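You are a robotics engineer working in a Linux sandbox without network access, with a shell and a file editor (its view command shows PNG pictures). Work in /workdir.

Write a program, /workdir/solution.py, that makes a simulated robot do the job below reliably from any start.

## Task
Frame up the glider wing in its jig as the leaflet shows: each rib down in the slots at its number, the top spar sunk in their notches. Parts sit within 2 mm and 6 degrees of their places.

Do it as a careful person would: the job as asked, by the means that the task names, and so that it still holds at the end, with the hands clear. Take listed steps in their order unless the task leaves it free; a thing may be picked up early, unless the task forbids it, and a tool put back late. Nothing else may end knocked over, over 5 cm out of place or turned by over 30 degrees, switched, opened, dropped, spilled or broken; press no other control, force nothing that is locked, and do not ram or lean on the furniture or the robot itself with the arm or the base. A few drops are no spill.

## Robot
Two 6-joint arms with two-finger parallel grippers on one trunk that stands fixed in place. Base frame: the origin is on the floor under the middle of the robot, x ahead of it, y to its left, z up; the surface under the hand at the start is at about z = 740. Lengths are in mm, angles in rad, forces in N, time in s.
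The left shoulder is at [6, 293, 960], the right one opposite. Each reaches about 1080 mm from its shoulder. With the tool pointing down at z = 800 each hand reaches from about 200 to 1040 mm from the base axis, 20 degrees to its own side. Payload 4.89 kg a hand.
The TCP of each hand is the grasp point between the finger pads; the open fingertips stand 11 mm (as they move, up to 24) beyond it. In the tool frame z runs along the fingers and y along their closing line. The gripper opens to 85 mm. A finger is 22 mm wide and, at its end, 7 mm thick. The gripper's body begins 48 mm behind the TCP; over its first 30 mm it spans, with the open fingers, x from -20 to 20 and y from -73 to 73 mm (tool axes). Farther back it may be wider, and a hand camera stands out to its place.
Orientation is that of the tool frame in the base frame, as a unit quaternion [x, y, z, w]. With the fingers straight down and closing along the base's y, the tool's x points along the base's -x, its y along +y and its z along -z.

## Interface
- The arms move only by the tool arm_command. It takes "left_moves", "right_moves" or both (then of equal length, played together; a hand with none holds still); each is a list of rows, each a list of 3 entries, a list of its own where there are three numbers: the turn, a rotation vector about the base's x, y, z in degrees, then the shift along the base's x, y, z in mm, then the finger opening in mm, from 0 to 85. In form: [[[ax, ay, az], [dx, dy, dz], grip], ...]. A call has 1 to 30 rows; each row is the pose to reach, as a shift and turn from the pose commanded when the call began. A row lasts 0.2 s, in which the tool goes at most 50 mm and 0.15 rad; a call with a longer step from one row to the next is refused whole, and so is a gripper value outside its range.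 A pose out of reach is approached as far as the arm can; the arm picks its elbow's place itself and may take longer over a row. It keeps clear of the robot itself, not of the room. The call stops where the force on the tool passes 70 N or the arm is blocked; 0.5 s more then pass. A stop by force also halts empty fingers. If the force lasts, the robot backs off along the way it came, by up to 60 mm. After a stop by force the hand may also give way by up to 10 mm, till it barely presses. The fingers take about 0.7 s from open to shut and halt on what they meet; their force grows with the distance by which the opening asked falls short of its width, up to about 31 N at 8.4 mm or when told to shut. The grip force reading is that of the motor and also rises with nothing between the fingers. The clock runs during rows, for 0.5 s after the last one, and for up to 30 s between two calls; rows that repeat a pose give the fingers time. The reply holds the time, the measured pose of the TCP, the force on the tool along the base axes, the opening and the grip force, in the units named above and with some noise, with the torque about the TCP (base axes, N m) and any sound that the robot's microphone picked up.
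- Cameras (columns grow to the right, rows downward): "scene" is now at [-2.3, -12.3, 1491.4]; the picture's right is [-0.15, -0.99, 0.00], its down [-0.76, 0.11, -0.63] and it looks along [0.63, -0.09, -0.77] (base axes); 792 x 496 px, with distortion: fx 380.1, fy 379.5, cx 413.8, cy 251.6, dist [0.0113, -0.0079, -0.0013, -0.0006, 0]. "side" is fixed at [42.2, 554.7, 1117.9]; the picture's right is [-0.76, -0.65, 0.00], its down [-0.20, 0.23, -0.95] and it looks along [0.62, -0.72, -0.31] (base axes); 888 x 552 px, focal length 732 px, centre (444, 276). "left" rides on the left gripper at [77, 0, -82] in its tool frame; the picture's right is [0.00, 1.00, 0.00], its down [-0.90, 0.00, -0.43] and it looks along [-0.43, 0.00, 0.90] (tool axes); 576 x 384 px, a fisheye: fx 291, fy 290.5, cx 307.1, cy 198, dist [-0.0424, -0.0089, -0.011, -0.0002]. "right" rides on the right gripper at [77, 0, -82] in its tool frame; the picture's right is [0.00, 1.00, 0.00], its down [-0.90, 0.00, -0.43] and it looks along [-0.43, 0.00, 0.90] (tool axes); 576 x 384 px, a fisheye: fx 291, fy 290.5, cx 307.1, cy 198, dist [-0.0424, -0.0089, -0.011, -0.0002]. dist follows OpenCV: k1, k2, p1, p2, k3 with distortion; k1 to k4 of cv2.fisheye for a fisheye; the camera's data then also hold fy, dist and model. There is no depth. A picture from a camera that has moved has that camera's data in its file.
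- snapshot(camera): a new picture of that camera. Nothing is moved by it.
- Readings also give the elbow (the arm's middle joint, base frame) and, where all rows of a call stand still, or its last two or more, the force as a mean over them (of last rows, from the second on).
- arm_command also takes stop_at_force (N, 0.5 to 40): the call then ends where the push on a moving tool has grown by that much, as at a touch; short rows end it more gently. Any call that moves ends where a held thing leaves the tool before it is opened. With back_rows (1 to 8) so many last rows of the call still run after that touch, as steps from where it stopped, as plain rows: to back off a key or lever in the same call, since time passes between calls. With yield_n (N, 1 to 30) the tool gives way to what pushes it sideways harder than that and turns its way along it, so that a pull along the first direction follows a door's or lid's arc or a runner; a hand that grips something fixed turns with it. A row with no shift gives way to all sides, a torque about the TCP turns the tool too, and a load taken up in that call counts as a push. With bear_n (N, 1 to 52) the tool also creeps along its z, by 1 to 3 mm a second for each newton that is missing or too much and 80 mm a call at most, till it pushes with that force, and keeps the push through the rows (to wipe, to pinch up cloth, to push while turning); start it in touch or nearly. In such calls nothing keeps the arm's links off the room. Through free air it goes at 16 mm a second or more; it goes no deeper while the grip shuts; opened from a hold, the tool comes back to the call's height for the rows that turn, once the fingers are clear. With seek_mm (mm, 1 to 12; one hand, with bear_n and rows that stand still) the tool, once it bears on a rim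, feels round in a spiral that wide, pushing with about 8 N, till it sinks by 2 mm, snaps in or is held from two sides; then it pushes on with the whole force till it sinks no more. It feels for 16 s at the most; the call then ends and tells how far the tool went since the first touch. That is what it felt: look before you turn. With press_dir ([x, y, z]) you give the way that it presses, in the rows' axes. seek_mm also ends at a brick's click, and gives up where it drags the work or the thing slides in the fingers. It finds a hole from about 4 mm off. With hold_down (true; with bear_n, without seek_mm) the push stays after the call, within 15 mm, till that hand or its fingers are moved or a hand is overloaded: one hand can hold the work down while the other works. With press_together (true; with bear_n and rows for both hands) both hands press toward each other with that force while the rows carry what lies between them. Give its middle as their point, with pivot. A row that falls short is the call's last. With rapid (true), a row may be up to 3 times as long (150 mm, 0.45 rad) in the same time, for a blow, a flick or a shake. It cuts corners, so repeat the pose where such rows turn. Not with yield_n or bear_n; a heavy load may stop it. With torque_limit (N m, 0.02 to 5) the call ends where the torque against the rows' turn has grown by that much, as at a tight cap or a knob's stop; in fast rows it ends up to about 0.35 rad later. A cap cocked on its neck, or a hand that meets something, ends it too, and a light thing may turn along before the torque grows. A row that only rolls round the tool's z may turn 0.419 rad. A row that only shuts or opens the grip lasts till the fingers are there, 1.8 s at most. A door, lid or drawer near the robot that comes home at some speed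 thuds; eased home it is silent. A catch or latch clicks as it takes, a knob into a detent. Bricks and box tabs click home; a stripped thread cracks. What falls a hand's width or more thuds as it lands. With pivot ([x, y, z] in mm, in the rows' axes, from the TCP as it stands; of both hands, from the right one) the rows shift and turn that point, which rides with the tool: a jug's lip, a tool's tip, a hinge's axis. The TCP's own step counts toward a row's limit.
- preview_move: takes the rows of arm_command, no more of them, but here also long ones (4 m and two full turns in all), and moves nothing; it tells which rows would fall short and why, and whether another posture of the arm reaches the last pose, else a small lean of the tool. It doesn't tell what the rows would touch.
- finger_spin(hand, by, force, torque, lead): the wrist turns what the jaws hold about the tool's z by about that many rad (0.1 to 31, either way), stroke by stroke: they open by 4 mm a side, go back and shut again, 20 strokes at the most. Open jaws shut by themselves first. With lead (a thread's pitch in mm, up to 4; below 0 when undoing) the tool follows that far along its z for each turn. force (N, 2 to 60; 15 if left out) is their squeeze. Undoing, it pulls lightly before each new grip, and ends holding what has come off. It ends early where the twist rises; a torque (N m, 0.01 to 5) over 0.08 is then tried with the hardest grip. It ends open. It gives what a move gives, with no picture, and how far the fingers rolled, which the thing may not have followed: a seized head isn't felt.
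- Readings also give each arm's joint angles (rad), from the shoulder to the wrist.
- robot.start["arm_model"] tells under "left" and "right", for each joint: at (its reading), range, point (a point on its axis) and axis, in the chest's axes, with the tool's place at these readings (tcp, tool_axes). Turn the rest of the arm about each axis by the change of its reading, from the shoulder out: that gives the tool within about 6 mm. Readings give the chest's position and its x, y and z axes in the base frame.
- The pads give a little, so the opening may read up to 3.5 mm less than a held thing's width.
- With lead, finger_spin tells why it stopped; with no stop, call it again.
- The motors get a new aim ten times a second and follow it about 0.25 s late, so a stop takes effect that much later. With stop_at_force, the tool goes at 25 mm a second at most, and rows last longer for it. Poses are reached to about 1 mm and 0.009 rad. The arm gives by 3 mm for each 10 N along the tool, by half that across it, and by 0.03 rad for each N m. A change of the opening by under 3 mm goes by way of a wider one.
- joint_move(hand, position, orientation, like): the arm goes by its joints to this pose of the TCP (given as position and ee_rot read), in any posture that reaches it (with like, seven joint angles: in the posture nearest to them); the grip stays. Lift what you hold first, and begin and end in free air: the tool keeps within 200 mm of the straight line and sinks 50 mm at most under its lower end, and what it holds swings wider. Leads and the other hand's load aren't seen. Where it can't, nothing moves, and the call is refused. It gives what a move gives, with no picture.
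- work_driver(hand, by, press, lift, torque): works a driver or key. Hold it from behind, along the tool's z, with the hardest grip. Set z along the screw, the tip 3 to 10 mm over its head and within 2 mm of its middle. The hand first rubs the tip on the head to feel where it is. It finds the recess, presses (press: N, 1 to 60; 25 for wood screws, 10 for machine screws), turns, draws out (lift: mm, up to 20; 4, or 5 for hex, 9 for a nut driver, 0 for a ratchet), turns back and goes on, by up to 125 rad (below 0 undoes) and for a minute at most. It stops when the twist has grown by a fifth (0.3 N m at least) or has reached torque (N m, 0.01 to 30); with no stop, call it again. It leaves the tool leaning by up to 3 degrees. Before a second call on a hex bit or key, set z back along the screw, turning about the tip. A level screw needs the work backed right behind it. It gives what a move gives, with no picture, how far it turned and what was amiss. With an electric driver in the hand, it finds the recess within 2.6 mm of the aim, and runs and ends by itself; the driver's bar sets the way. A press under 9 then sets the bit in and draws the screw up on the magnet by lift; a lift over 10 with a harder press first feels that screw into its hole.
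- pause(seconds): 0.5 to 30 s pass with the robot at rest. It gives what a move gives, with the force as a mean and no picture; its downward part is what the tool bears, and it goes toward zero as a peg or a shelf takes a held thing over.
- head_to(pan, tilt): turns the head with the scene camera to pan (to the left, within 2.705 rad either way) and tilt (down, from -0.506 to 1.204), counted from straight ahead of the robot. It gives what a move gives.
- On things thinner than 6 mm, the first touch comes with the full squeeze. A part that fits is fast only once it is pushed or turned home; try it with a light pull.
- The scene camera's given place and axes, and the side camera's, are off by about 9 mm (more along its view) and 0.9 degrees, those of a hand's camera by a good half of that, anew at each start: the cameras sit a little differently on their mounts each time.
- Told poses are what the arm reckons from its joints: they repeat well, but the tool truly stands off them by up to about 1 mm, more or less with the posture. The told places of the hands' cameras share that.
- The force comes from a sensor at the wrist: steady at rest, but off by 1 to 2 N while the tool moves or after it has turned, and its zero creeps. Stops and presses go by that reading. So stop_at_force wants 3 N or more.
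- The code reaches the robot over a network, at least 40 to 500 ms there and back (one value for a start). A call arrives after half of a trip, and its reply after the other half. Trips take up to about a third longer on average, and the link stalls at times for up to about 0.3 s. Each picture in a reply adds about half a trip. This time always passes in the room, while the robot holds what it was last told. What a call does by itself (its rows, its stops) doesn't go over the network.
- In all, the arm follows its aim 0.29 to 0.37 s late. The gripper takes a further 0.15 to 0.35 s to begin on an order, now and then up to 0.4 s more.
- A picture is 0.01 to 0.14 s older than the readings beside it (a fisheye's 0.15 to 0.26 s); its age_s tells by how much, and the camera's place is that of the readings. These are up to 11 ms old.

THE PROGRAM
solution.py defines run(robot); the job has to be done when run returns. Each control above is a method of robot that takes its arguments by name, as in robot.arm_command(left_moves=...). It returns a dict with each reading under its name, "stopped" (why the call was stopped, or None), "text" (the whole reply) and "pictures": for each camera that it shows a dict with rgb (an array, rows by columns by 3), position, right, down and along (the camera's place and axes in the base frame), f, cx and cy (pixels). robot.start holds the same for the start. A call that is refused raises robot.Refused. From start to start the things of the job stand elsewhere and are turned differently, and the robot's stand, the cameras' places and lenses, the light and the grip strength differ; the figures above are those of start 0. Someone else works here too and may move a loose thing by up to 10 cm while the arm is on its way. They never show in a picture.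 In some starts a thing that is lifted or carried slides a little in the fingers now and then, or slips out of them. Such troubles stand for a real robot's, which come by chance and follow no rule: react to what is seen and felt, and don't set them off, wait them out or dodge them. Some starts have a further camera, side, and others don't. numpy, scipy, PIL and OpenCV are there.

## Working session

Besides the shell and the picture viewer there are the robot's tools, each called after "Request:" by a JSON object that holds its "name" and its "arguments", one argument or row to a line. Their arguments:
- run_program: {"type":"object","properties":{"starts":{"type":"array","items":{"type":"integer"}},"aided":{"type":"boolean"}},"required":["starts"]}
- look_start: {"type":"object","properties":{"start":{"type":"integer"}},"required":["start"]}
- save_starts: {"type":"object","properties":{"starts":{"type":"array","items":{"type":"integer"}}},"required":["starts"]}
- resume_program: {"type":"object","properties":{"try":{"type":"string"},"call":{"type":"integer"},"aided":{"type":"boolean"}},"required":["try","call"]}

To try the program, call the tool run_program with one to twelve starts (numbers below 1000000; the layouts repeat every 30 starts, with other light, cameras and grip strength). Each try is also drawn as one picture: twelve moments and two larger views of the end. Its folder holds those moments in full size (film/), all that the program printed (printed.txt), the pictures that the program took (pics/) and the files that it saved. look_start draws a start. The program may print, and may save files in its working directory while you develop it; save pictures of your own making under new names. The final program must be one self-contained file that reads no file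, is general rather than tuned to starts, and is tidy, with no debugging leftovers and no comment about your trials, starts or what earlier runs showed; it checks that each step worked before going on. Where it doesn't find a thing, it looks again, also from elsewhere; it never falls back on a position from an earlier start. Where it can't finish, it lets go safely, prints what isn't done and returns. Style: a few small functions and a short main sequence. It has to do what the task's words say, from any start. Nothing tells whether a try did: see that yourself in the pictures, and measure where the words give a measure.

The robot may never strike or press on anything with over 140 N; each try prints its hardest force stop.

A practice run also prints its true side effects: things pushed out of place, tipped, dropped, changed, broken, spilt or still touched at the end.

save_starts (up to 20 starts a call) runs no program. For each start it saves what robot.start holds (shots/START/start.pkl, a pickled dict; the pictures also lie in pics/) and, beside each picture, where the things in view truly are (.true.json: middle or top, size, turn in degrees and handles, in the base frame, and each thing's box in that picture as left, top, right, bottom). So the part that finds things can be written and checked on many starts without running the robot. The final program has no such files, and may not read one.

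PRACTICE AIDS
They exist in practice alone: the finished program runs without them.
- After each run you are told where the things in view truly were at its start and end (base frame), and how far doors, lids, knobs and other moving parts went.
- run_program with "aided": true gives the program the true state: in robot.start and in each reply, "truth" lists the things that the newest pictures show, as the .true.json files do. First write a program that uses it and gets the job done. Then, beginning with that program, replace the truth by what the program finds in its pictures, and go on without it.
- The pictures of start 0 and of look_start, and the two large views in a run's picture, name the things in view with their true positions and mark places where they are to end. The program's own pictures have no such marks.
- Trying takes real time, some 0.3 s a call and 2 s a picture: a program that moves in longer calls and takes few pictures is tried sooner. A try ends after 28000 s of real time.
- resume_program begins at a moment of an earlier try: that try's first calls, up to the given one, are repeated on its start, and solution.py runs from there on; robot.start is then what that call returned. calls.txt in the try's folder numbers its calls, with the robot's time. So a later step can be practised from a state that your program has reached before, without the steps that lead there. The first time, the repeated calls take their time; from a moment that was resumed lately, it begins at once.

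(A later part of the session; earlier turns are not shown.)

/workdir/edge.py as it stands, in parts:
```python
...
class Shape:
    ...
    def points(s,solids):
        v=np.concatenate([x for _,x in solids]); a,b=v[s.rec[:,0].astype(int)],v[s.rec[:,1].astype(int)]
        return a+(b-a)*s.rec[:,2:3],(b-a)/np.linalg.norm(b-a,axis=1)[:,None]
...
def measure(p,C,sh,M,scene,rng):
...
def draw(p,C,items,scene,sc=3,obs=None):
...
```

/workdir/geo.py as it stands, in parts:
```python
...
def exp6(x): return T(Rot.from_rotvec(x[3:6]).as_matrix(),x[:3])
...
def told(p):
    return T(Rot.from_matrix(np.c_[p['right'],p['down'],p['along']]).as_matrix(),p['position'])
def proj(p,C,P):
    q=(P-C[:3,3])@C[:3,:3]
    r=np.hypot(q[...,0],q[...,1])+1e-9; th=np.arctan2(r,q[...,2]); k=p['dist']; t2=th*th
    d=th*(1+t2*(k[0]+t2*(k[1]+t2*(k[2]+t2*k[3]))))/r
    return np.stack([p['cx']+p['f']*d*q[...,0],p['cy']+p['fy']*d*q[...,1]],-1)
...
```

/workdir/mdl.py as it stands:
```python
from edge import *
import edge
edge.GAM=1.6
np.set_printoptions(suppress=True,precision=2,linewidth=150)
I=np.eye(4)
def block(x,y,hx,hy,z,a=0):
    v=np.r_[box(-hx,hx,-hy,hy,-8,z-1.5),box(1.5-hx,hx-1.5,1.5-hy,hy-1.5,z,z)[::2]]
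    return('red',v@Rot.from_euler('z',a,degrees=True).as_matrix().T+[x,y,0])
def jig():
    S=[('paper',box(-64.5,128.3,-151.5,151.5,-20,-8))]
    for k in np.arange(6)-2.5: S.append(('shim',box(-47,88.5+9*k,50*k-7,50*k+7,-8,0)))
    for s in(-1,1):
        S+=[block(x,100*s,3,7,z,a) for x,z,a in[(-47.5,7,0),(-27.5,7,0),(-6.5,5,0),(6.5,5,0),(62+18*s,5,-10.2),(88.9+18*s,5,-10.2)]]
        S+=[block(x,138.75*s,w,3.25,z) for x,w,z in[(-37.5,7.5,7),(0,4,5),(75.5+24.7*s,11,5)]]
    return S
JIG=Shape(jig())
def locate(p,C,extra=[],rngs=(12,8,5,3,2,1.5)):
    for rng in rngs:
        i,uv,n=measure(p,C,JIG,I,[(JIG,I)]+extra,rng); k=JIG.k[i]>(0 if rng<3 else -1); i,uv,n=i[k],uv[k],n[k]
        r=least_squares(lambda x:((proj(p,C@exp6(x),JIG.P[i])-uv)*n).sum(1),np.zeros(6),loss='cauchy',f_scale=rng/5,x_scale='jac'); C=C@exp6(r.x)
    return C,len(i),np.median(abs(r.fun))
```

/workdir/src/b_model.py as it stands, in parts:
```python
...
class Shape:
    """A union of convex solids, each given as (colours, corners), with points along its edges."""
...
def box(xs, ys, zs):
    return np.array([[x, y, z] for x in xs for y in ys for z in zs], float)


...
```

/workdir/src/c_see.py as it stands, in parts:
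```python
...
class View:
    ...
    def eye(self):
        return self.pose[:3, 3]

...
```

Request:
{"name": "run_program", "arguments": {
  "starts": [30,32,37,38,42,43,44,51,52,56,57,59],
  "aided": true
}}

```text
start 30: the program ran to its end; ended at 33 s after 18 calls; force stops 0; side effects: none; picture: runs/007_start30/film.png
truly, at the start (base frame, mm): leading edge strip middle [560.0, -84.0, 759.0], turned 173.0 degrees; spruce spar middle [626.0, 143.0, 755.0], turned 0.0 degrees; spruce spar middle [626.0, 171.0, 755.0], turned 0.0 degrees; trailing edge strip middle [626.0, 206.0, 756.0], turned 10.0 degrees; wing rib middle [642.0, -352.0, 755.0], turned 0.0 degrees; wing rib middle [546.0, -352.0, 755.0], turned 0.0 degrees; wing rib middle [706.0, -352.0, 755.0], turned 0.0 degrees; wing rib middle [578.0, -352.0, 755.0], turned 0.0 degrees; wing rib middle [674.0, -352.0, 755.0], turned 0.0 degrees; wing rib middle [610.0, -352.0, 755.0], turned 0.0 degrees; green receiver card middle [656.0, 324.0, 766.0], turned -90.0 degrees; red receiver card middle [656.0, 358.0, 766.0], turned -90.0 degrees; blue receiver card middle [656.0, 392.0, 766.0], turned -90.0 degrees; timer battery middle [556.0, 395.0, 752.0], turned -86.0 degrees; yellow receiver card middle [656.0, 426.0, 766.0], turned -90.0 degrees; wing leaflet middle [884.0, -116.0, 873.0], turned -96.0 degrees
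truly, at the end (base frame, mm): leading edge strip middle [560.0, -84.0, 759.0], turned 173.0 degrees; spruce spar middle [626.0, 143.0, 755.0], turned 0.0 degrees; spruce spar middle [626.0, 171.0, 755.0], turned 0.0 degrees; trailing edge strip middle [626.0, 206.0, 756.0], turned 10.0 degrees; wing rib middle [642.0, -352.0, 755.0], turned 0.0 degrees; wing rib middle [546.0, -352.0, 755.0], turned 0.0 degrees; wing rib middle [706.0, -352.0, 755.0], turned 0.0 degrees; wing rib middle [578.0, -352.0, 755.0], turned 0.0 degrees; wing rib middle [674.0, -352.0, 755.0], turned 0.0 degrees; wing rib middle [610.0, -352.0, 755.0], turned 0.0 degrees; timer antenna middle [501.0, 485.0, 776.0], turned 90.0 degrees; timer battery middle [556.0, 395.0, 752.0], turned -86.0 degrees; thumb nut middle [501.0, 575.0, 746.0], turned 90.0 degrees; wing leaflet middle [884.0, -116.0, 873.0], turned -96.0 degrees; blue receiver card middle [656.0, 392.0, 766.0], turned -90.0 degrees; yellow receiver card middle [656.0, 426.0, 766.0], turned -90.0 degrees
cpu 1 calls 19 pics 9

start 32: the program ran to its end; ended at 27 s after 18 calls; force stops 0; side effects: none; picture: runs/007_start32/film.png
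truly, at the start (base frame, mm): leading edge strip middle [588.0, 86.0, 759.0], turned -179.0 degrees; spruce spar middle [608.0, 114.0, 755.0], turned 0.0 degrees; spruce spar middle [626.0, 169.0, 755.0], turned 3.0 degrees; trailing edge strip middle [626.0, 206.0, 756.0], turned 10.0 degrees; wing rib middle [642.0, -352.0, 755.0], turned 0.0 degrees; wing rib middle [546.0, -352.0, 755.0], turned 0.0 degrees; wing rib middle [706.0, -352.0, 755.0], turned 0.0 degrees; wing rib middle [578.0, -352.0, 755.0], turned 0.0 degrees; wing rib middle [674.0, -352.0, 755.0], turned 0.0 degrees; wing rib middle [610.0, -352.0, 755.0], turned 0.0 degrees; green receiver card middle [656.0, 324.0, 766.0], turned -90.0 degrees; red receiver card middle [656.0, 358.0, 766.0], turned -90.0 degrees; timer battery middle [556.0, 395.0, 752.0], turned -86.0 degrees; blue receiver card middle [656.0, 392.0, 766.0], turned -90.0 degrees; yellow receiver card middle [656.0, 426.0, 766.0], turned -90.0 degrees; timer antenna middle [501.0, 485.0, 776.0], turned 90.0 degrees
truly, at the end (base frame, mm): leading edge strip middle [588.0, 86.0, 759.0], turned -179.0 degrees; spruce spar middle [608.0, 114.0, 755.0], turned 0.0 degrees; spruce spar middle [626.0, 169.0, 755.0], turned 3.0 degrees; trailing edge strip middle [626.0, 206.0, 756.0], turned 10.0 degrees; wing rib middle [642.0, -352.0, 755.0], turned 0.0 degrees; wing rib middle [546.0, -352.0, 755.0], turned 0.0 degrees; wing rib middle [706.0, -352.0, 755.0], turned 0.0 degrees; wing rib middle [578.0, -352.0, 755.0], turned 0.0 degrees; wing rib middle [674.0, -352.0, 755.0], turned 0.0 degrees; wing rib middle [610.0, -352.0, 755.0], turned 0.0 degrees; timer antenna middle [501.0, 485.0, 776.0], turned 90.0 degrees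; timer battery middle [556.0, 395.0, 752.0], turned -86.0 degrees; thumb nut middle [501.0, 575.0, 746.0], turned 90.0 degrees; wing leaflet middle [908.0, -37.0, 873.0], turned -91.0 degrees; blue receiver card middle [656.0, 392.0, 766.0], turned -90.0 degrees; yellow receiver card middle [656.0, 426.0, 766.0], turned -90.0 degrees
cpu 1 calls 19 pics 9

start 37: the program ran to its end; ended at 26 s after 18 calls; force stops 0; side effects: none; picture: runs/007_start37/film.png
truly, at the start (base frame, mm): leading edge strip middle [563.0, 86.0, 758.0], turned 176.0 degrees; spruce spar middle [606.0, 123.0, 755.0], turned 0.0 degrees; spruce spar middle [626.0, 171.0, 755.0], turned 0.0 degrees; trailing edge strip middle [627.0, 203.0, 756.0], turned 6.0 degrees; wing rib middle [642.0, -352.0, 755.0], turned 0.0 degrees; wing rib middle [546.0, -352.0, 755.0], turned 0.0 degrees; wing rib middle [706.0, -352.0, 755.0], turned 0.0 degrees; wing rib middle [578.0, -352.0, 755.0], turned 0.0 degrees; wing rib middle [674.0, -352.0, 755.0], turned 0.0 degrees; wing rib middle [610.0, -352.0, 755.0], turned 0.0 degrees; wing leaflet middle [878.0, -214.0, 873.0], turned -90.0 degrees; green receiver card middle [656.0, 324.0, 766.0], turned -90.0 degrees; red receiver card middle [656.0, 358.0, 766.0], turned -90.0 degrees; blue receiver card middle [656.0, 392.0, 766.0], turned -90.0 degrees
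truly, at the end (base frame, mm): leading edge strip middle [563.0, 86.0, 758.0], turned 176.0 degrees; spruce spar middle [606.0, 123.0, 755.0], turned 0.0 degrees; spruce spar middle [626.0, 171.0, 755.0], turned 0.0 degrees; trailing edge strip middle [627.0, 203.0, 756.0], turned 6.0 degrees; wing rib middle [642.0, -352.0, 755.0], turned 0.0 degrees; wing rib middle [546.0, -352.0, 755.0], turned 0.0 degrees; wing rib middle [706.0, -352.0, 755.0], turned 0.0 degrees; wing rib middle [578.0, -352.0, 755.0], turned 0.0 degrees; wing rib middle [674.0, -352.0, 755.0], turned 0.0 degrees; wing rib middle [610.0, -352.0, 755.0], turned 0.0 degrees; timer antenna middle [501.0, 485.0, 776.0], turned 90.0 degrees; timer battery middle [556.0, 395.0, 752.0], turned -86.0 degrees; thumb nut middle [501.0, 575.0, 746.0], turned 90.0 degrees; wing leaflet middle [878.0, -214.0, 873.0], turned -90.0 degrees; blue receiver card middle [656.0, 392.0, 766.0], turned -90.0 degrees; yellow receiver card middle [656.0, 426.0, 766.0], turned -90.0 degrees
cpu 1 calls 19 pics 9

start 38: the program ran to its end; ended at 27 s after 18 calls; force stops 0; side effects: none; picture: runs/007_start38/film.png
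truly, at the start (base frame, mm): leading edge strip middle [463.0, -153.0, 754.0], turned 131.0 degrees; spruce spar middle [608.0, 128.0, 755.0], turned -3.0 degrees; spruce spar middle [626.0, 171.0, 755.0], turned 0.0 degrees; trailing edge strip middle [628.0, 206.0, 756.0], turned 10.0 degrees; wing rib middle [642.0, -352.0, 755.0], turned 0.0 degrees; wing rib middle [546.0, -352.0, 755.0], turned 0.0 degrees; wing rib middle [706.0, -352.0, 755.0], turned 0.0 degrees; wing rib middle [578.0, -352.0, 755.0], turned 0.0 degrees; wing rib middle [674.0, -352.0, 755.0], turned 0.0 degrees; wing rib middle [610.0, -352.0, 755.0], turned 0.0 degrees; green receiver card middle [656.0, 324.0, 766.0], turned -90.0 degrees; red receiver card middle [656.0, 358.0, 766.0], turned -90.0 degrees; wing leaflet middle [844.0, -173.0, 873.0], turned -94.0 degrees; blue receiver card middle [656.0, 392.0, 766.0], turned -90.0 degrees; timer battery middle [556.0, 395.0, 752.0], turned -86.0 degrees
truly, at the end (base frame, mm): leading edge strip middle [463.0, -153.0, 754.0], turned 131.0 degrees; spruce spar middle [608.0, 128.0, 755.0], turned -3.0 degrees; spruce spar middle [626.0, 171.0, 755.0], turned 0.0 degrees; trailing edge strip middle [628.0, 206.0, 756.0], turned 10.0 degrees; wing rib middle [642.0, -352.0, 755.0], turned 0.0 degrees; wing rib middle [546.0, -352.0, 755.0], turned 0.0 degrees; wing rib middle [706.0, -352.0, 755.0], turned 0.0 degrees; wing rib middle [578.0, -352.0, 755.0], turned 0.0 degrees; wing rib middle [674.0, -352.0, 755.0], turned 0.0 degrees; wing rib middle [610.0, -352.0, 755.0], turned 0.0 degrees; timer antenna middle [501.0, 485.0, 776.0], turned 90.0 degrees; wing leaflet middle [844.0, -173.0, 873.0], turned -94.0 degrees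; timer battery middle [556.0, 395.0, 752.0], turned -86.0 degrees; thumb nut middle [501.0, 575.0, 746.0], turned 90.0 degrees; blue receiver card middle [656.0, 392.0, 766.0], turned -90.0 degrees; yellow receiver card middle [656.0, 426.0, 766.0], turned -90.0 degrees
cpu 1 calls 19 pics 9

start 42: the program ran to its end; ended at 26 s after 18 calls; force stops 0; side effects: none; picture: runs/007_start42/film.png
truly, at the start (base frame, mm): leading edge strip middle [793.0, -94.0, 756.0], turned 71.0 degrees; spruce spar middle [676.0, 93.0, 755.0], turned 0.0 degrees; spruce spar middle [676.0, 121.0, 755.0], turned 0.0 degrees; trailing edge strip middle [676.0, 156.0, 756.0], turned 10.0 degrees; wing rib middle [692.0, -402.0, 755.0], turned 0.0 degrees; wing rib middle [596.0, -402.0, 755.0], turned 0.0 degrees; wing rib middle [756.0, -402.0, 755.0], turned 0.0 degrees; wing rib middle [628.0, -402.0, 755.0], turned 0.0 degrees; wing rib middle [724.0, -402.0, 755.0], turned 0.0 degrees; wing rib middle [660.0, -402.0, 755.0], turned 0.0 degrees; green receiver card middle [706.0, 274.0, 766.0], turned -90.0 degrees; red receiver card middle [706.0, 308.0, 766.0], turned -90.0 degrees; blue receiver card middle [706.0, 342.0, 766.0], turned -90.0 degrees; timer battery middle [606.0, 345.0, 752.0], turned -86.0 degrees; yellow receiver card middle [706.0, 376.0, 766.0], turned -90.0 degrees; timer antenna middle [551.0, 435.0, 776.0], turned 90.0 degrees
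truly, at the end (base frame, mm): leading edge strip middle [793.0, -94.0, 756.0], turned 71.0 degrees; spruce spar middle [676.0, 93.0, 755.0], turned 0.0 degrees; spruce spar middle [676.0, 121.0, 755.0], turned 0.0 degrees; trailing edge strip middle [676.0, 156.0, 756.0], turned 10.0 degrees; wing rib middle [692.0, -402.0, 755.0], turned 0.0 degrees; wing rib middle [596.0, -402.0, 755.0], turned 0.0 degrees; wing rib middle [756.0, -402.0, 755.0], turned 0.0 degrees; wing rib middle [628.0, -402.0, 755.0], turned 0.0 degrees; wing rib middle [724.0, -402.0, 755.0], turned 0.0 degrees; wing rib middle [660.0, -402.0, 755.0], turned 0.0 degrees; timer antenna middle [551.0, 435.0, 776.0], turned 90.0 degrees; thumb nut middle [551.0, 525.0, 746.0], turned 90.0 degrees; timer battery middle [606.0, 345.0, 752.0], turned -86.0 degrees; wing leaflet middle [968.0, -145.0, 873.0], turned -91.0 degrees
cpu 1 calls 19 pics 9

start 43: the program ran to its end; ended at 30 s after 18 calls; force stops 0; side effects: none; picture: runs/007_start43/film.png
truly, at the start (base frame, mm): leading edge strip middle [764.0, -87.0, 759.0], turned 83.0 degrees; spruce spar middle [585.0, 113.0, 755.0], turned -9.0 degrees; spruce spar middle [676.0, 171.0, 755.0], turned 0.0 degrees; trailing edge strip middle [676.0, 206.0, 756.0], turned 10.0 degrees; wing rib middle [692.0, -352.0, 755.0], turned 0.0 degrees; wing rib middle [596.0, -352.0, 755.0], turned 0.0 degrees; wing rib middle [756.0, -352.0, 755.0], turned 0.0 degrees; wing rib middle [628.0, -352.0, 755.0], turned 0.0 degrees; wing rib middle [724.0, -352.0, 755.0], turned 0.0 degrees; wing rib middle [660.0, -352.0, 755.0], turned 0.0 degrees; green receiver card middle [706.0, 324.0, 766.0], turned -90.0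 degrees; red receiver card middle [706.0, 358.0, 766.0], turned -90.0 degrees; timer battery middle [606.0, 395.0, 752.0], turned -86.0 degrees
truly, at the end (base frame, mm): leading edge strip middle [764.0, -87.0, 759.0], turned 83.0 degrees; spruce spar middle [585.0, 113.0, 755.0], turned -9.0 degrees; spruce spar middle [676.0, 171.0, 755.0], turned 0.0 degrees; trailing edge strip middle [676.0, 206.0, 756.0], turned 10.0 degrees; wing rib middle [692.0, -352.0, 755.0], turned 0.0 degrees; wing rib middle [596.0, -352.0, 755.0], turned 0.0 degrees; wing rib middle [756.0, -352.0, 755.0], turned 0.0 degrees; wing rib middle [628.0, -352.0, 755.0], turned 0.0 degrees; wing rib middle [724.0, -352.0, 755.0], turned 0.0 degrees; wing rib middle [660.0, -352.0, 755.0], turned 0.0 degrees; timer antenna middle [551.0, 485.0, 776.0], turned 90.0 degrees; wing leaflet middle [927.0, -129.0, 873.0], turned -98.0 degrees; timer battery middle [606.0, 395.0, 752.0], turned -86.0 degrees; thumb nut middle [551.0, 575.0, 746.0], turned 90.0 degrees
cpu 1 calls 19 pics 9

start 44: the program ran to its end; ended at 32 s after 18 calls; force stops 0; side effects: none; picture: runs/007_start44/film.png
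truly, at the start (base frame, mm): leading edge strip middle [733.0, -45.0, 757.0], turned -107.0 degrees; spruce spar middle [624.0, 124.0, 755.0], turned -4.0 degrees; spruce spar middle [626.0, 171.0, 755.0], turned 0.0 degrees; trailing edge strip middle [626.0, 206.0, 756.0], turned 10.0 degrees; wing rib middle [642.0, -352.0, 755.0], turned 0.0 degrees; wing rib middle [546.0, -352.0, 755.0], turned 0.0 degrees; wing rib middle [706.0, -352.0, 755.0], turned 0.0 degrees; wing rib middle [578.0, -352.0, 755.0], turned 0.0 degrees; wing rib middle [674.0, -352.0, 755.0], turned 0.0 degrees; wing rib middle [610.0, -352.0, 755.0], turned 0.0 degrees; green receiver card middle [656.0, 324.0, 766.0], turned -90.0 degrees; wing leaflet middle [894.0, -54.0, 873.0], turned -90.0 degrees; red receiver card middle [656.0, 358.0, 766.0], turned -90.0 degrees; blue receiver card middle [656.0, 392.0, 766.0], turned -90.0 degrees; timer battery middle [556.0, 395.0, 752.0], turned -86.0 degrees; yellow receiver card middle [656.0, 426.0, 766.0], turned -90.0 degrees
truly, at the end (base frame, mm): leading edge strip middle [733.0, -45.0, 757.0], turned -107.0 degrees; spruce spar middle [624.0, 124.0, 755.0], turned -4.0 degrees; spruce spar middle [626.0, 171.0, 755.0], turned 0.0 degrees; trailing edge strip middle [626.0, 206.0, 756.0], turned 10.0 degrees; wing rib middle [642.0, -352.0, 755.0], turned 0.0 degrees; wing rib middle [546.0, -352.0, 755.0], turned 0.0 degrees; wing rib middle [706.0, -352.0, 755.0], turned 0.0 degrees; wing rib middle [578.0, -352.0, 755.0], turned 0.0 degrees; wing rib middle [674.0, -352.0, 755.0], turned 0.0 degrees; wing rib middle [610.0, -352.0, 755.0], turned 0.0 degrees; timer antenna middle [501.0, 485.0, 776.0], turned 90.0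 degrees; timer battery middle [556.0, 395.0, 752.0], turned -86.0 degrees; thumb nut middle [501.0, 575.0, 746.0], turned 90.0 degrees; wing leaflet middle [894.0, -54.0, 873.0], turned -90.0 degrees; blue receiver card middle [656.0, 392.0, 766.0], turned -90.0 degrees; yellow receiver card middle [656.0, 426.0, 766.0], turned -90.0 degrees
cpu 1 calls 19 pics 9

start 51: the program ran to its end; ended at 32 s after 18 calls; force stops 0; side effects: none; picture: runs/007_start51/film.png
truly, at the start (base frame, mm): leading edge strip middle [601.0, 32.0, 754.0], turned 169.0 degrees; spruce spar middle [726.0, 93.0, 755.0], turned 0.0 degrees; spruce spar middle [726.0, 121.0, 755.0], turned 0.0 degrees; trailing edge strip middle [726.0, 156.0, 756.0], turned 10.0 degrees; wing rib middle [742.0, -402.0, 755.0], turned 0.0 degrees; wing rib middle [646.0, -402.0, 755.0], turned 0.0 degrees; wing rib middle [806.0, -402.0, 755.0], turned 0.0 degrees; wing rib middle [678.0, -402.0, 755.0], turned 0.0 degrees; wing rib middle [774.0, -402.0, 755.0], turned 0.0 degrees; wing rib middle [710.0, -402.0, 755.0], turned 0.0 degrees; green receiver card middle [756.0, 274.0, 766.0], turned -90.0 degrees; timer battery middle [656.0, 345.0, 752.0], turned -86.0 degrees; red receiver card middle [756.0, 308.0, 766.0], turned -90.0 degrees; blue receiver card middle [756.0, 342.0, 766.0], turned -90.0 degrees; timer antenna middle [601.0, 435.0, 776.0], turned 90.0 degrees; yellow receiver card middle [756.0, 376.0, 766.0], turned -90.0 degrees
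truly, at the end (base frame, mm): leading edge strip middle [601.0, 32.0, 754.0], turned 169.0 degrees; spruce spar middle [726.0, 93.0, 755.0], turned 0.0 degrees; spruce spar middle [726.0, 121.0, 755.0], turned 0.0 degrees; trailing edge strip middle [726.0, 156.0, 756.0], turned 10.0 degrees; wing rib middle [742.0, -402.0, 755.0], turned 0.0 degrees; wing rib middle [646.0, -402.0, 755.0], turned 0.0 degrees; wing rib middle [806.0, -402.0, 755.0], turned 0.0 degrees; wing rib middle [678.0, -402.0, 755.0], turned 0.0 degrees; wing rib middle [774.0, -402.0, 755.0], turned 0.0 degrees; wing rib middle [710.0, -402.0, 755.0], turned 0.0 degrees; wing leaflet middle [958.0, -156.0, 873.0], turned -93.0 degrees; timer antenna middle [601.0, 435.0, 776.0], turned 90.0 degrees; thumb nut middle [601.0, 525.0, 746.0], turned 90.0 degrees; timer battery middle [656.0, 345.0, 752.0], turned -86.0 degrees
cpu 1 calls 19 pics 9

start 52: the program ran to its end; ended at 32 s after 18 calls; force stops 0; side effects: none; picture: runs/007_start52/film.png
truly, at the start (base frame, mm): leading edge strip middle [738.0, -24.0, 747.0], turned -85.0 degrees; spruce spar middle [626.0, 143.0, 755.0], turned 0.0 degrees; spruce spar middle [542.0, 117.0, 755.0], turned -1.0 degrees; trailing edge strip middle [626.0, 206.0, 756.0], turned 10.0 degrees; wing rib middle [642.0, -352.0, 755.0], turned 0.0 degrees; wing rib middle [546.0, -352.0, 755.0], turned 0.0 degrees; wing rib middle [706.0, -352.0, 755.0], turned 0.0 degrees; wing rib middle [578.0, -352.0, 755.0], turned 0.0 degrees; wing rib middle [674.0, -352.0, 755.0], turned 0.0 degrees; wing rib middle [610.0, -352.0, 755.0], turned 0.0 degrees; green receiver card middle [656.0, 324.0, 766.0], turned -90.0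 degrees; red receiver card middle [656.0, 358.0, 766.0], turned -90.0 degrees; blue receiver card middle [656.0, 392.0, 766.0], turned -90.0 degrees; timer battery middle [556.0, 395.0, 752.0], turned -86.0 degrees
truly, at the end (base frame, mm): leading edge strip middle [738.0, -24.0, 747.0], turned -85.0 degrees; spruce spar middle [626.0, 143.0, 755.0], turned 0.0 degrees; spruce spar middle [542.0, 117.0, 755.0], turned -1.0 degrees; trailing edge strip middle [626.0, 206.0, 756.0], turned 10.0 degrees; wing rib middle [642.0, -352.0, 755.0], turned 0.0 degrees; wing rib middle [546.0, -352.0, 755.0], turned 0.0 degrees; wing rib middle [706.0, -352.0, 755.0], turned 0.0 degrees; wing rib middle [578.0, -352.0, 755.0], turned 0.0 degrees; wing rib middle [674.0, -352.0, 755.0], turned 0.0 degrees; wing rib middle [610.0, -352.0, 755.0], turned 0.0 degrees; timer antenna middle [501.0, 485.0, 776.0], turned 90.0 degrees; timer battery middle [556.0, 395.0, 752.0], turned -86.0 degrees; thumb nut middle [501.0, 575.0, 746.0], turned 90.0 degrees; blue receiver card middle [656.0, 392.0, 766.0], turned -90.0 degrees; yellow receiver card middle [656.0, 426.0, 766.0], turned -90.0 degrees; red receiver card middle [656.0, 358.0, 766.0], turned -90.0 degrees
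cpu 1 calls 19 pics 9

start 56: the program ran to its end; ended at 34 s after 18 calls; force stops 0; side effects: none; picture: runs/007_start56/film.png
truly, at the start (base frame, mm): leading edge strip middle [461.0, -144.0, 754.0], turned 56.0 degrees; spruce spar middle [606.0, 121.0, 755.0], turned -3.0 degrees; spruce spar middle [626.0, 171.0, 755.0], turned 0.0 degrees; trailing edge strip middle [626.0, 206.0, 756.0], turned 10.0 degrees; wing rib middle [642.0, -352.0, 755.0], turned 0.0 degrees; wing rib middle [546.0, -352.0, 755.0], turned 0.0 degrees; wing rib middle [706.0, -352.0, 755.0], turned 0.0 degrees; wing rib middle [578.0, -352.0, 755.0], turned 0.0 degrees; wing rib middle [674.0, -352.0, 755.0], turned 0.0 degrees; wing rib middle [610.0, -352.0, 755.0], turned 0.0 degrees; green receiver card middle [656.0, 324.0, 766.0], turned -90.0 degrees; wing leaflet middle [851.0, -128.0, 873.0], turned -91.0 degrees; red receiver card middle [656.0, 358.0, 766.0], turned -90.0 degrees
truly, at the end (base frame, mm): leading edge strip middle [461.0, -144.0, 754.0], turned 56.0 degrees; spruce spar middle [606.0, 121.0, 755.0], turned -3.0 degrees; spruce spar middle [626.0, 171.0, 755.0], turned 0.0 degrees; trailing edge strip middle [626.0, 206.0, 756.0], turned 10.0 degrees; wing rib middle [642.0, -352.0, 755.0], turned 0.0 degrees; wing rib middle [546.0, -352.0, 755.0], turned 0.0 degrees; wing rib middle [706.0, -352.0, 755.0], turned 0.0 degrees; wing rib middle [578.0, -352.0, 755.0], turned 0.0 degrees; wing rib middle [674.0, -352.0, 755.0], turned 0.0 degrees; wing rib middle [610.0, -352.0, 755.0], turned 0.0 degrees; timer antenna middle [501.0, 485.0, 776.0], turned 90.0 degrees; wing leaflet middle [851.0, -128.0, 873.0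], turned -91.0 degrees; timer battery middle [556.0, 395.0, 752.0], turned -86.0 degrees; thumb nut middle [501.0, 575.0, 746.0], turned 90.0 degrees; blue receiver card middle [656.0, 392.0, 766.0], turned -90.0 degrees; yellow receiver card middle [656.0, 426.0, 766.0], turned -90.0 degrees
cpu 1 calls 19 pics 9

start 57: the program ran to its end; ended at 29 s after 18 calls; force stops 0; side effects: none; picture: runs/007_start57/film.png
truly, at the start (base frame, mm): leading edge strip middle [532.0, 70.0, 746.0], turned -178.0 degrees; spruce spar middle [626.0, 143.0, 755.0], turned 0.0 degrees; spruce spar middle [626.0, 171.0, 755.0], turned 0.0 degrees; trailing edge strip middle [626.0, 206.0, 756.0], turned 10.0 degrees; wing rib middle [642.0, -352.0, 755.0], turned 0.0 degrees; wing rib middle [546.0, -352.0, 755.0], turned 0.0 degrees; wing rib middle [706.0, -352.0, 755.0], turned 0.0 degrees; wing rib middle [578.0, -352.0, 755.0], turned 0.0 degrees; wing rib middle [674.0, -352.0, 755.0], turned 0.0 degrees; wing rib middle [610.0, -352.0, 755.0], turned 0.0 degrees; wing leaflet middle [897.0, -131.0, 873.0], turned -95.0 degrees; green receiver card middle [656.0, 324.0, 766.0], turned -90.0 degrees; red receiver card middle [656.0, 358.0, 766.0], turned -90.0 degrees; blue receiver card middle [656.0, 392.0, 766.0], turned -90.0 degrees; timer battery middle [556.0, 395.0, 752.0], turned -86.0 degrees; yellow receiver card middle [656.0, 426.0, 766.0], turned -90.0 degrees
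truly, at the end (base frame, mm): leading edge strip middle [532.0, 70.0, 746.0], turned -178.0 degrees; spruce spar middle [626.0, 143.0, 755.0], turned 0.0 degrees; spruce spar middle [626.0, 171.0, 755.0], turned 0.0 degrees; trailing edge strip middle [626.0, 206.0, 756.0], turned 10.0 degrees; wing rib middle [642.0, -352.0, 755.0], turned 0.0 degrees; wing rib middle [546.0, -352.0, 755.0], turned 0.0 degrees; wing rib middle [706.0, -352.0, 755.0], turned 0.0 degrees; wing rib middle [578.0, -352.0, 755.0], turned 0.0 degrees; wing rib middle [674.0, -352.0, 755.0], turned 0.0 degrees; wing rib middle [610.0, -352.0, 755.0], turned 0.0 degrees; timer antenna middle [501.0, 485.0, 776.0], turned 90.0 degrees; timer battery middle [556.0, 395.0, 752.0], turned -86.0 degrees; wing leaflet middle [897.0, -131.0, 873.0], turned -95.0 degrees; thumb nut middle [501.0, 575.0, 746.0], turned 90.0 degrees; blue receiver card middle [656.0, 392.0, 766.0], turned -90.0 degrees; yellow receiver card middle [656.0, 426.0, 766.0], turned -90.0 degrees
cpu 1 calls 19 pics 9

start 59: the program ran to its end; ended at 36 s after 18 calls; force stops 0; side effects: none; picture: runs/007_start59/film.png
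truly, at the start (base frame, mm): leading edge strip middle [770.0, -103.0, 747.0], turned -88.0 degrees; spruce spar middle [644.0, 106.0, 751.0], turned 15.0 degrees; spruce spar middle [625.0, 169.0, 755.0], turned -2.0 degrees; trailing edge strip middle [626.0, 206.0, 756.0], turned 10.0 degrees; wing rib middle [642.0, -352.0, 755.0], turned 0.0 degrees; wing rib middle [546.0, -352.0, 755.0], turned 0.0 degrees; wing rib middle [706.0, -352.0, 755.0], turned 0.0 degrees; wing rib middle [578.0, -352.0, 755.0], turned 0.0 degrees; wing rib middle [674.0, -352.0, 755.0], turned 0.0 degrees; wing rib middle [610.0, -352.0, 755.0], turned 0.0 degrees; wing leaflet middle [917.0, -65.0, 873.0], turned -91.0 degrees; green receiver card middle [656.0, 324.0, 766.0], turned -90.0 degrees; red receiver card middle [656.0, 358.0, 766.0], turned -90.0 degrees; blue receiver card middle [656.0, 392.0, 766.0], turned -90.0 degrees; timer battery middle [556.0, 395.0, 752.0], turned -86.0 degrees
truly, at the end (base frame, mm): leading edge strip middle [770.0, -103.0, 747.0], turned -88.0 degrees; spruce spar middle [644.0, 106.0, 751.0], turned 15.0 degrees; spruce spar middle [625.0, 169.0, 755.0], turned -2.0 degrees; trailing edge strip middle [626.0, 206.0, 756.0], turned 10.0 degrees; wing rib middle [642.0, -352.0, 755.0], turned 0.0 degrees; wing rib middle [546.0, -352.0, 755.0], turned 0.0 degrees; wing rib middle [706.0, -352.0, 755.0], turned 0.0 degrees; wing rib middle [578.0, -352.0, 755.0], turned 0.0 degrees; wing rib middle [674.0, -352.0, 755.0], turned 0.0 degrees; wing rib middle [610.0, -352.0, 755.0], turned 0.0 degrees; timer antenna middle [501.0, 485.0, 776.0], turned 90.0 degrees; timer battery middle [556.0, 395.0, 752.0], turned -86.0 degrees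; thumb nut middle [501.0, 575.0, 746.0], turned 90.0 degrees; wing leaflet middle [917.0, -65.0, 873.0], turned -91.0 degrees; blue receiver card middle [656.0, 392.0, 766.0], turned -90.0 degrees; yellow receiver card middle [656.0, 426.0, 766.0], turned -90.0 degrees
cpu 1 calls 19 pics 9
```

```bash
cd /workdir; cat > fitparts.py <<'E'
from mdl import *
V=pickle.load(open('runs/005_start4/views.pkl','rb'))
def pfit(fn,Q,idx,Cs,rngs,show):
    K=list(Q);q0=np.array([Q[k] for k in K],float);q=q0.copy()
    for it,rng in enumerate(rngs):
        sh=Shape(fn(dict(zip(K,q))),4);O=[measure(V[i],C,sh,I,[(sh,I)],rng) for i,C in zip(idx,Cs)]
        dP=np.array([sh.points(fn(dict(zip(K,q+e*0.01))))[0]-sh.P for e in np.eye(len(K))])*100
        def res(x):
            P=sh.P+np.tensordot(x[:len(K)],dP,1)
            return np.concatenate([((proj(V[i],C@exp6(e),P[o[0]])-o[1])*o[2]).sum(1) for i,C,o,e in zip(idx,Cs,O,x[len(K):].reshape(-1,6))]+[(q+x[:len(K)]-q0)*(0.3 if it>1 else 300)])
        r=least_squares(res,np.zeros(len(K)+6*len(idx)),loss='soft_l1',f_scale=0.2,x_scale='jac',max_nfev=12)
        q=q+r.x[:len(K)];Cs=[C@exp6(e) for C,e in zip(Cs,r.x[len(K):].reshape(-1,6))]
    print(rng,len(r.fun),np.median(abs(r.fun)));print({k:round(float(v),2) for k,v in zip(K,q)})
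    return [draw(V[idx[k]],Cs[k],[(sh,I)],[(sh,I)],2.5,O[k][1]) for k in show]
def prism(prof,x0,x1): return np.array([[x,y,z] for x in(x0,x1) for y,z in prof],float)
def slotted(front,y0,z0,y1,z1,hw,ch):
    S=[prism(front+[(y0,z0),(y0,0)],-135,135)]
    e=[-135-hw]+list(np.arange(-125,126,50))+[135+hw]
    for a,b in zip(e,e[1:]): S.append(np.r_[prism([(y0,0),(y1,0),(y1,z1-ch),(y0,z0-ch)],a+hw,b-hw),prism([(y1,z1),(y0,z0)],a+hw+ch,b-hw-ch)])
    return S
JS=[(c,v+[595,-89,760]) for c,v in jig()]
def strips(q):
    S=[('balsa',v+[626,q['Ly'],752]) for v in slotted([(q['n0'],0),(-6.5,q['n1']),(-5.5,q['n2']),(-3,q['n3'])],q['sy'],q['sz'],q['by'],q['bz'],q['hw'],q['ch'])]
    for v in slotted([(q['ty'],0),(q['ty'],q['tz'])],q['tsy'],q['tsz'],q['tfy'],q['tfz'],q['hw'],q['ch']):
        v[:,1]-=0.18*v[:,0]; S.append(('balsa',v@Rot.from_euler('z',10.2,degrees=True).as_matrix().T+[q['Tx'],206,752]))
    for y in(143,171): S.append(('spruce',box(491,761,y-q['sw'],y+q['sw'],752,758)))
    for x in(626-q['rx'],626+q['rx']): S.append(('rack',box(x-q['rw'],x+q['rw'],q['ry0'],q['ry1'],740,752)))
    S.append(('rack',box(626-q['rx'],626+q['rx'],q['cy0'],q['cy1'],740,q['cz'])))
    return S+JS
Q=dict(Ly=109,n0=-5.8,n1=3.5,n2=6.8,n3=9.8,sy=1.0,sz=12.5,by=6.5,bz=14.5,hw=2,ch=1,ty=10,tz=1.5,tsy=-4.5,tsz=5.5,tfy=-10,tfz=7,Tx=626,sw=3,rx=86,rw=6,ry0=83,ry1=230,cy0=150,cy1=164,cz=744)
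idx=[i for i in range(12,27)];E=exp6(np.load('EL2.npy'))
a=pfit(strips,Q,idx,[told(V[i])@E for i in idx],(4,3,3,2,2,1.5),[7,12])
def rib(q,L):
    t=L-36
    top=lambda f:(3.5+(t-3.5)*f)
    P=[[(q['nx'],0),(-q['nw'],0),(-q['nw'],21),(-12,q['h1']),(-24,q['h2']),(q['nx'],q['h3'])],[(-q['nw'],6),(q['nw'],6),(q['nw'],q['nz']),(-q['nw'],q['nz'])],
       [(q['nw2'],0),(t+q['tx'],0),(t+q['tx'],q['t3']),(top(2/3),q['t2']),(top(1/3),q['t1']),(q['nw2'],21)]]
    return [np.array([[y,x+36-L/2,z] for y in(-q['th'],q['th']) for x,z in p],float) for p in P]
def rack(q):
    S=[('rack',box(q['x0'],q['x1'],-352-q['hy'],-352+q['hy'],740,q['z']))]
    for k,x in enumerate([642,546,706,578,674,610]): S+=[('rib',v+[x,-352,744]) for v in rib(q,129-9*k)]
    return S+JS
Q=dict(x0=530,x1=722,hy=35,z=750,nx=-36,nw=3.5,nw2=3.5,nz=15,h1=20.5,h2=17.5,h3=13,tx=0,t1=18,t2=12.5,t3=6,th=1.5)
idx=list(range(27,34));E=pickle.load(open('Cs6.pkl','rb'))[1]
b=pfit(rack,Q,idx,[told(V[i])@E for i in idx],(5,4,6,5,3,2,2,1.5),[4])
cv2.imwrite('pics/a.png',np.vstack([a[0][280:900,300:1400],a[1][280:850,300:1400],b[0][200:960,150:1250]]))
E
python3 fitparts.py
```

```text
1.5 13719 0.2060608731742583
{'Ly': 109.44, 'n0': -5.9, 'n1': 2.42, 'n2': 6.92, 'n3': 10.07, 'sy': 1.42, 'sz': 12.36, 'by': 6.35, 'bz': 14.59, 'hw': 1.65, 'ch': 1.05, 'ty': 9.98, 'tz': 2.05, 'tsy': -4.15, 'tsz': 5.98, 'tfy': -10.17, 'tfz': 7.42, 'Tx': 626.22, 'sw': 2.93, 'rx': 84.74, 'rw': 5.75, 'ry0': 83.66, 'ry1': 226.66, 'cy0': 147.2, 'cy1': 162.95, 'cz': 742.8}
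1.5 4710 0.2536054539178315
{'x0': 528.28, 'x1': 724.36, 'hy': 38.05, 'z': 750.38, 'nx': -35.95, 'nw': -7.26, 'nw2': -2.12, 'nz': 15.0, 'h1': 21.92, 'h2': 18.58, 'h3': 13.76, 'tx': 0.07, 't1': 20.5, 't2': 12.5, 't3': 7.04, 'th': 1.49}
```

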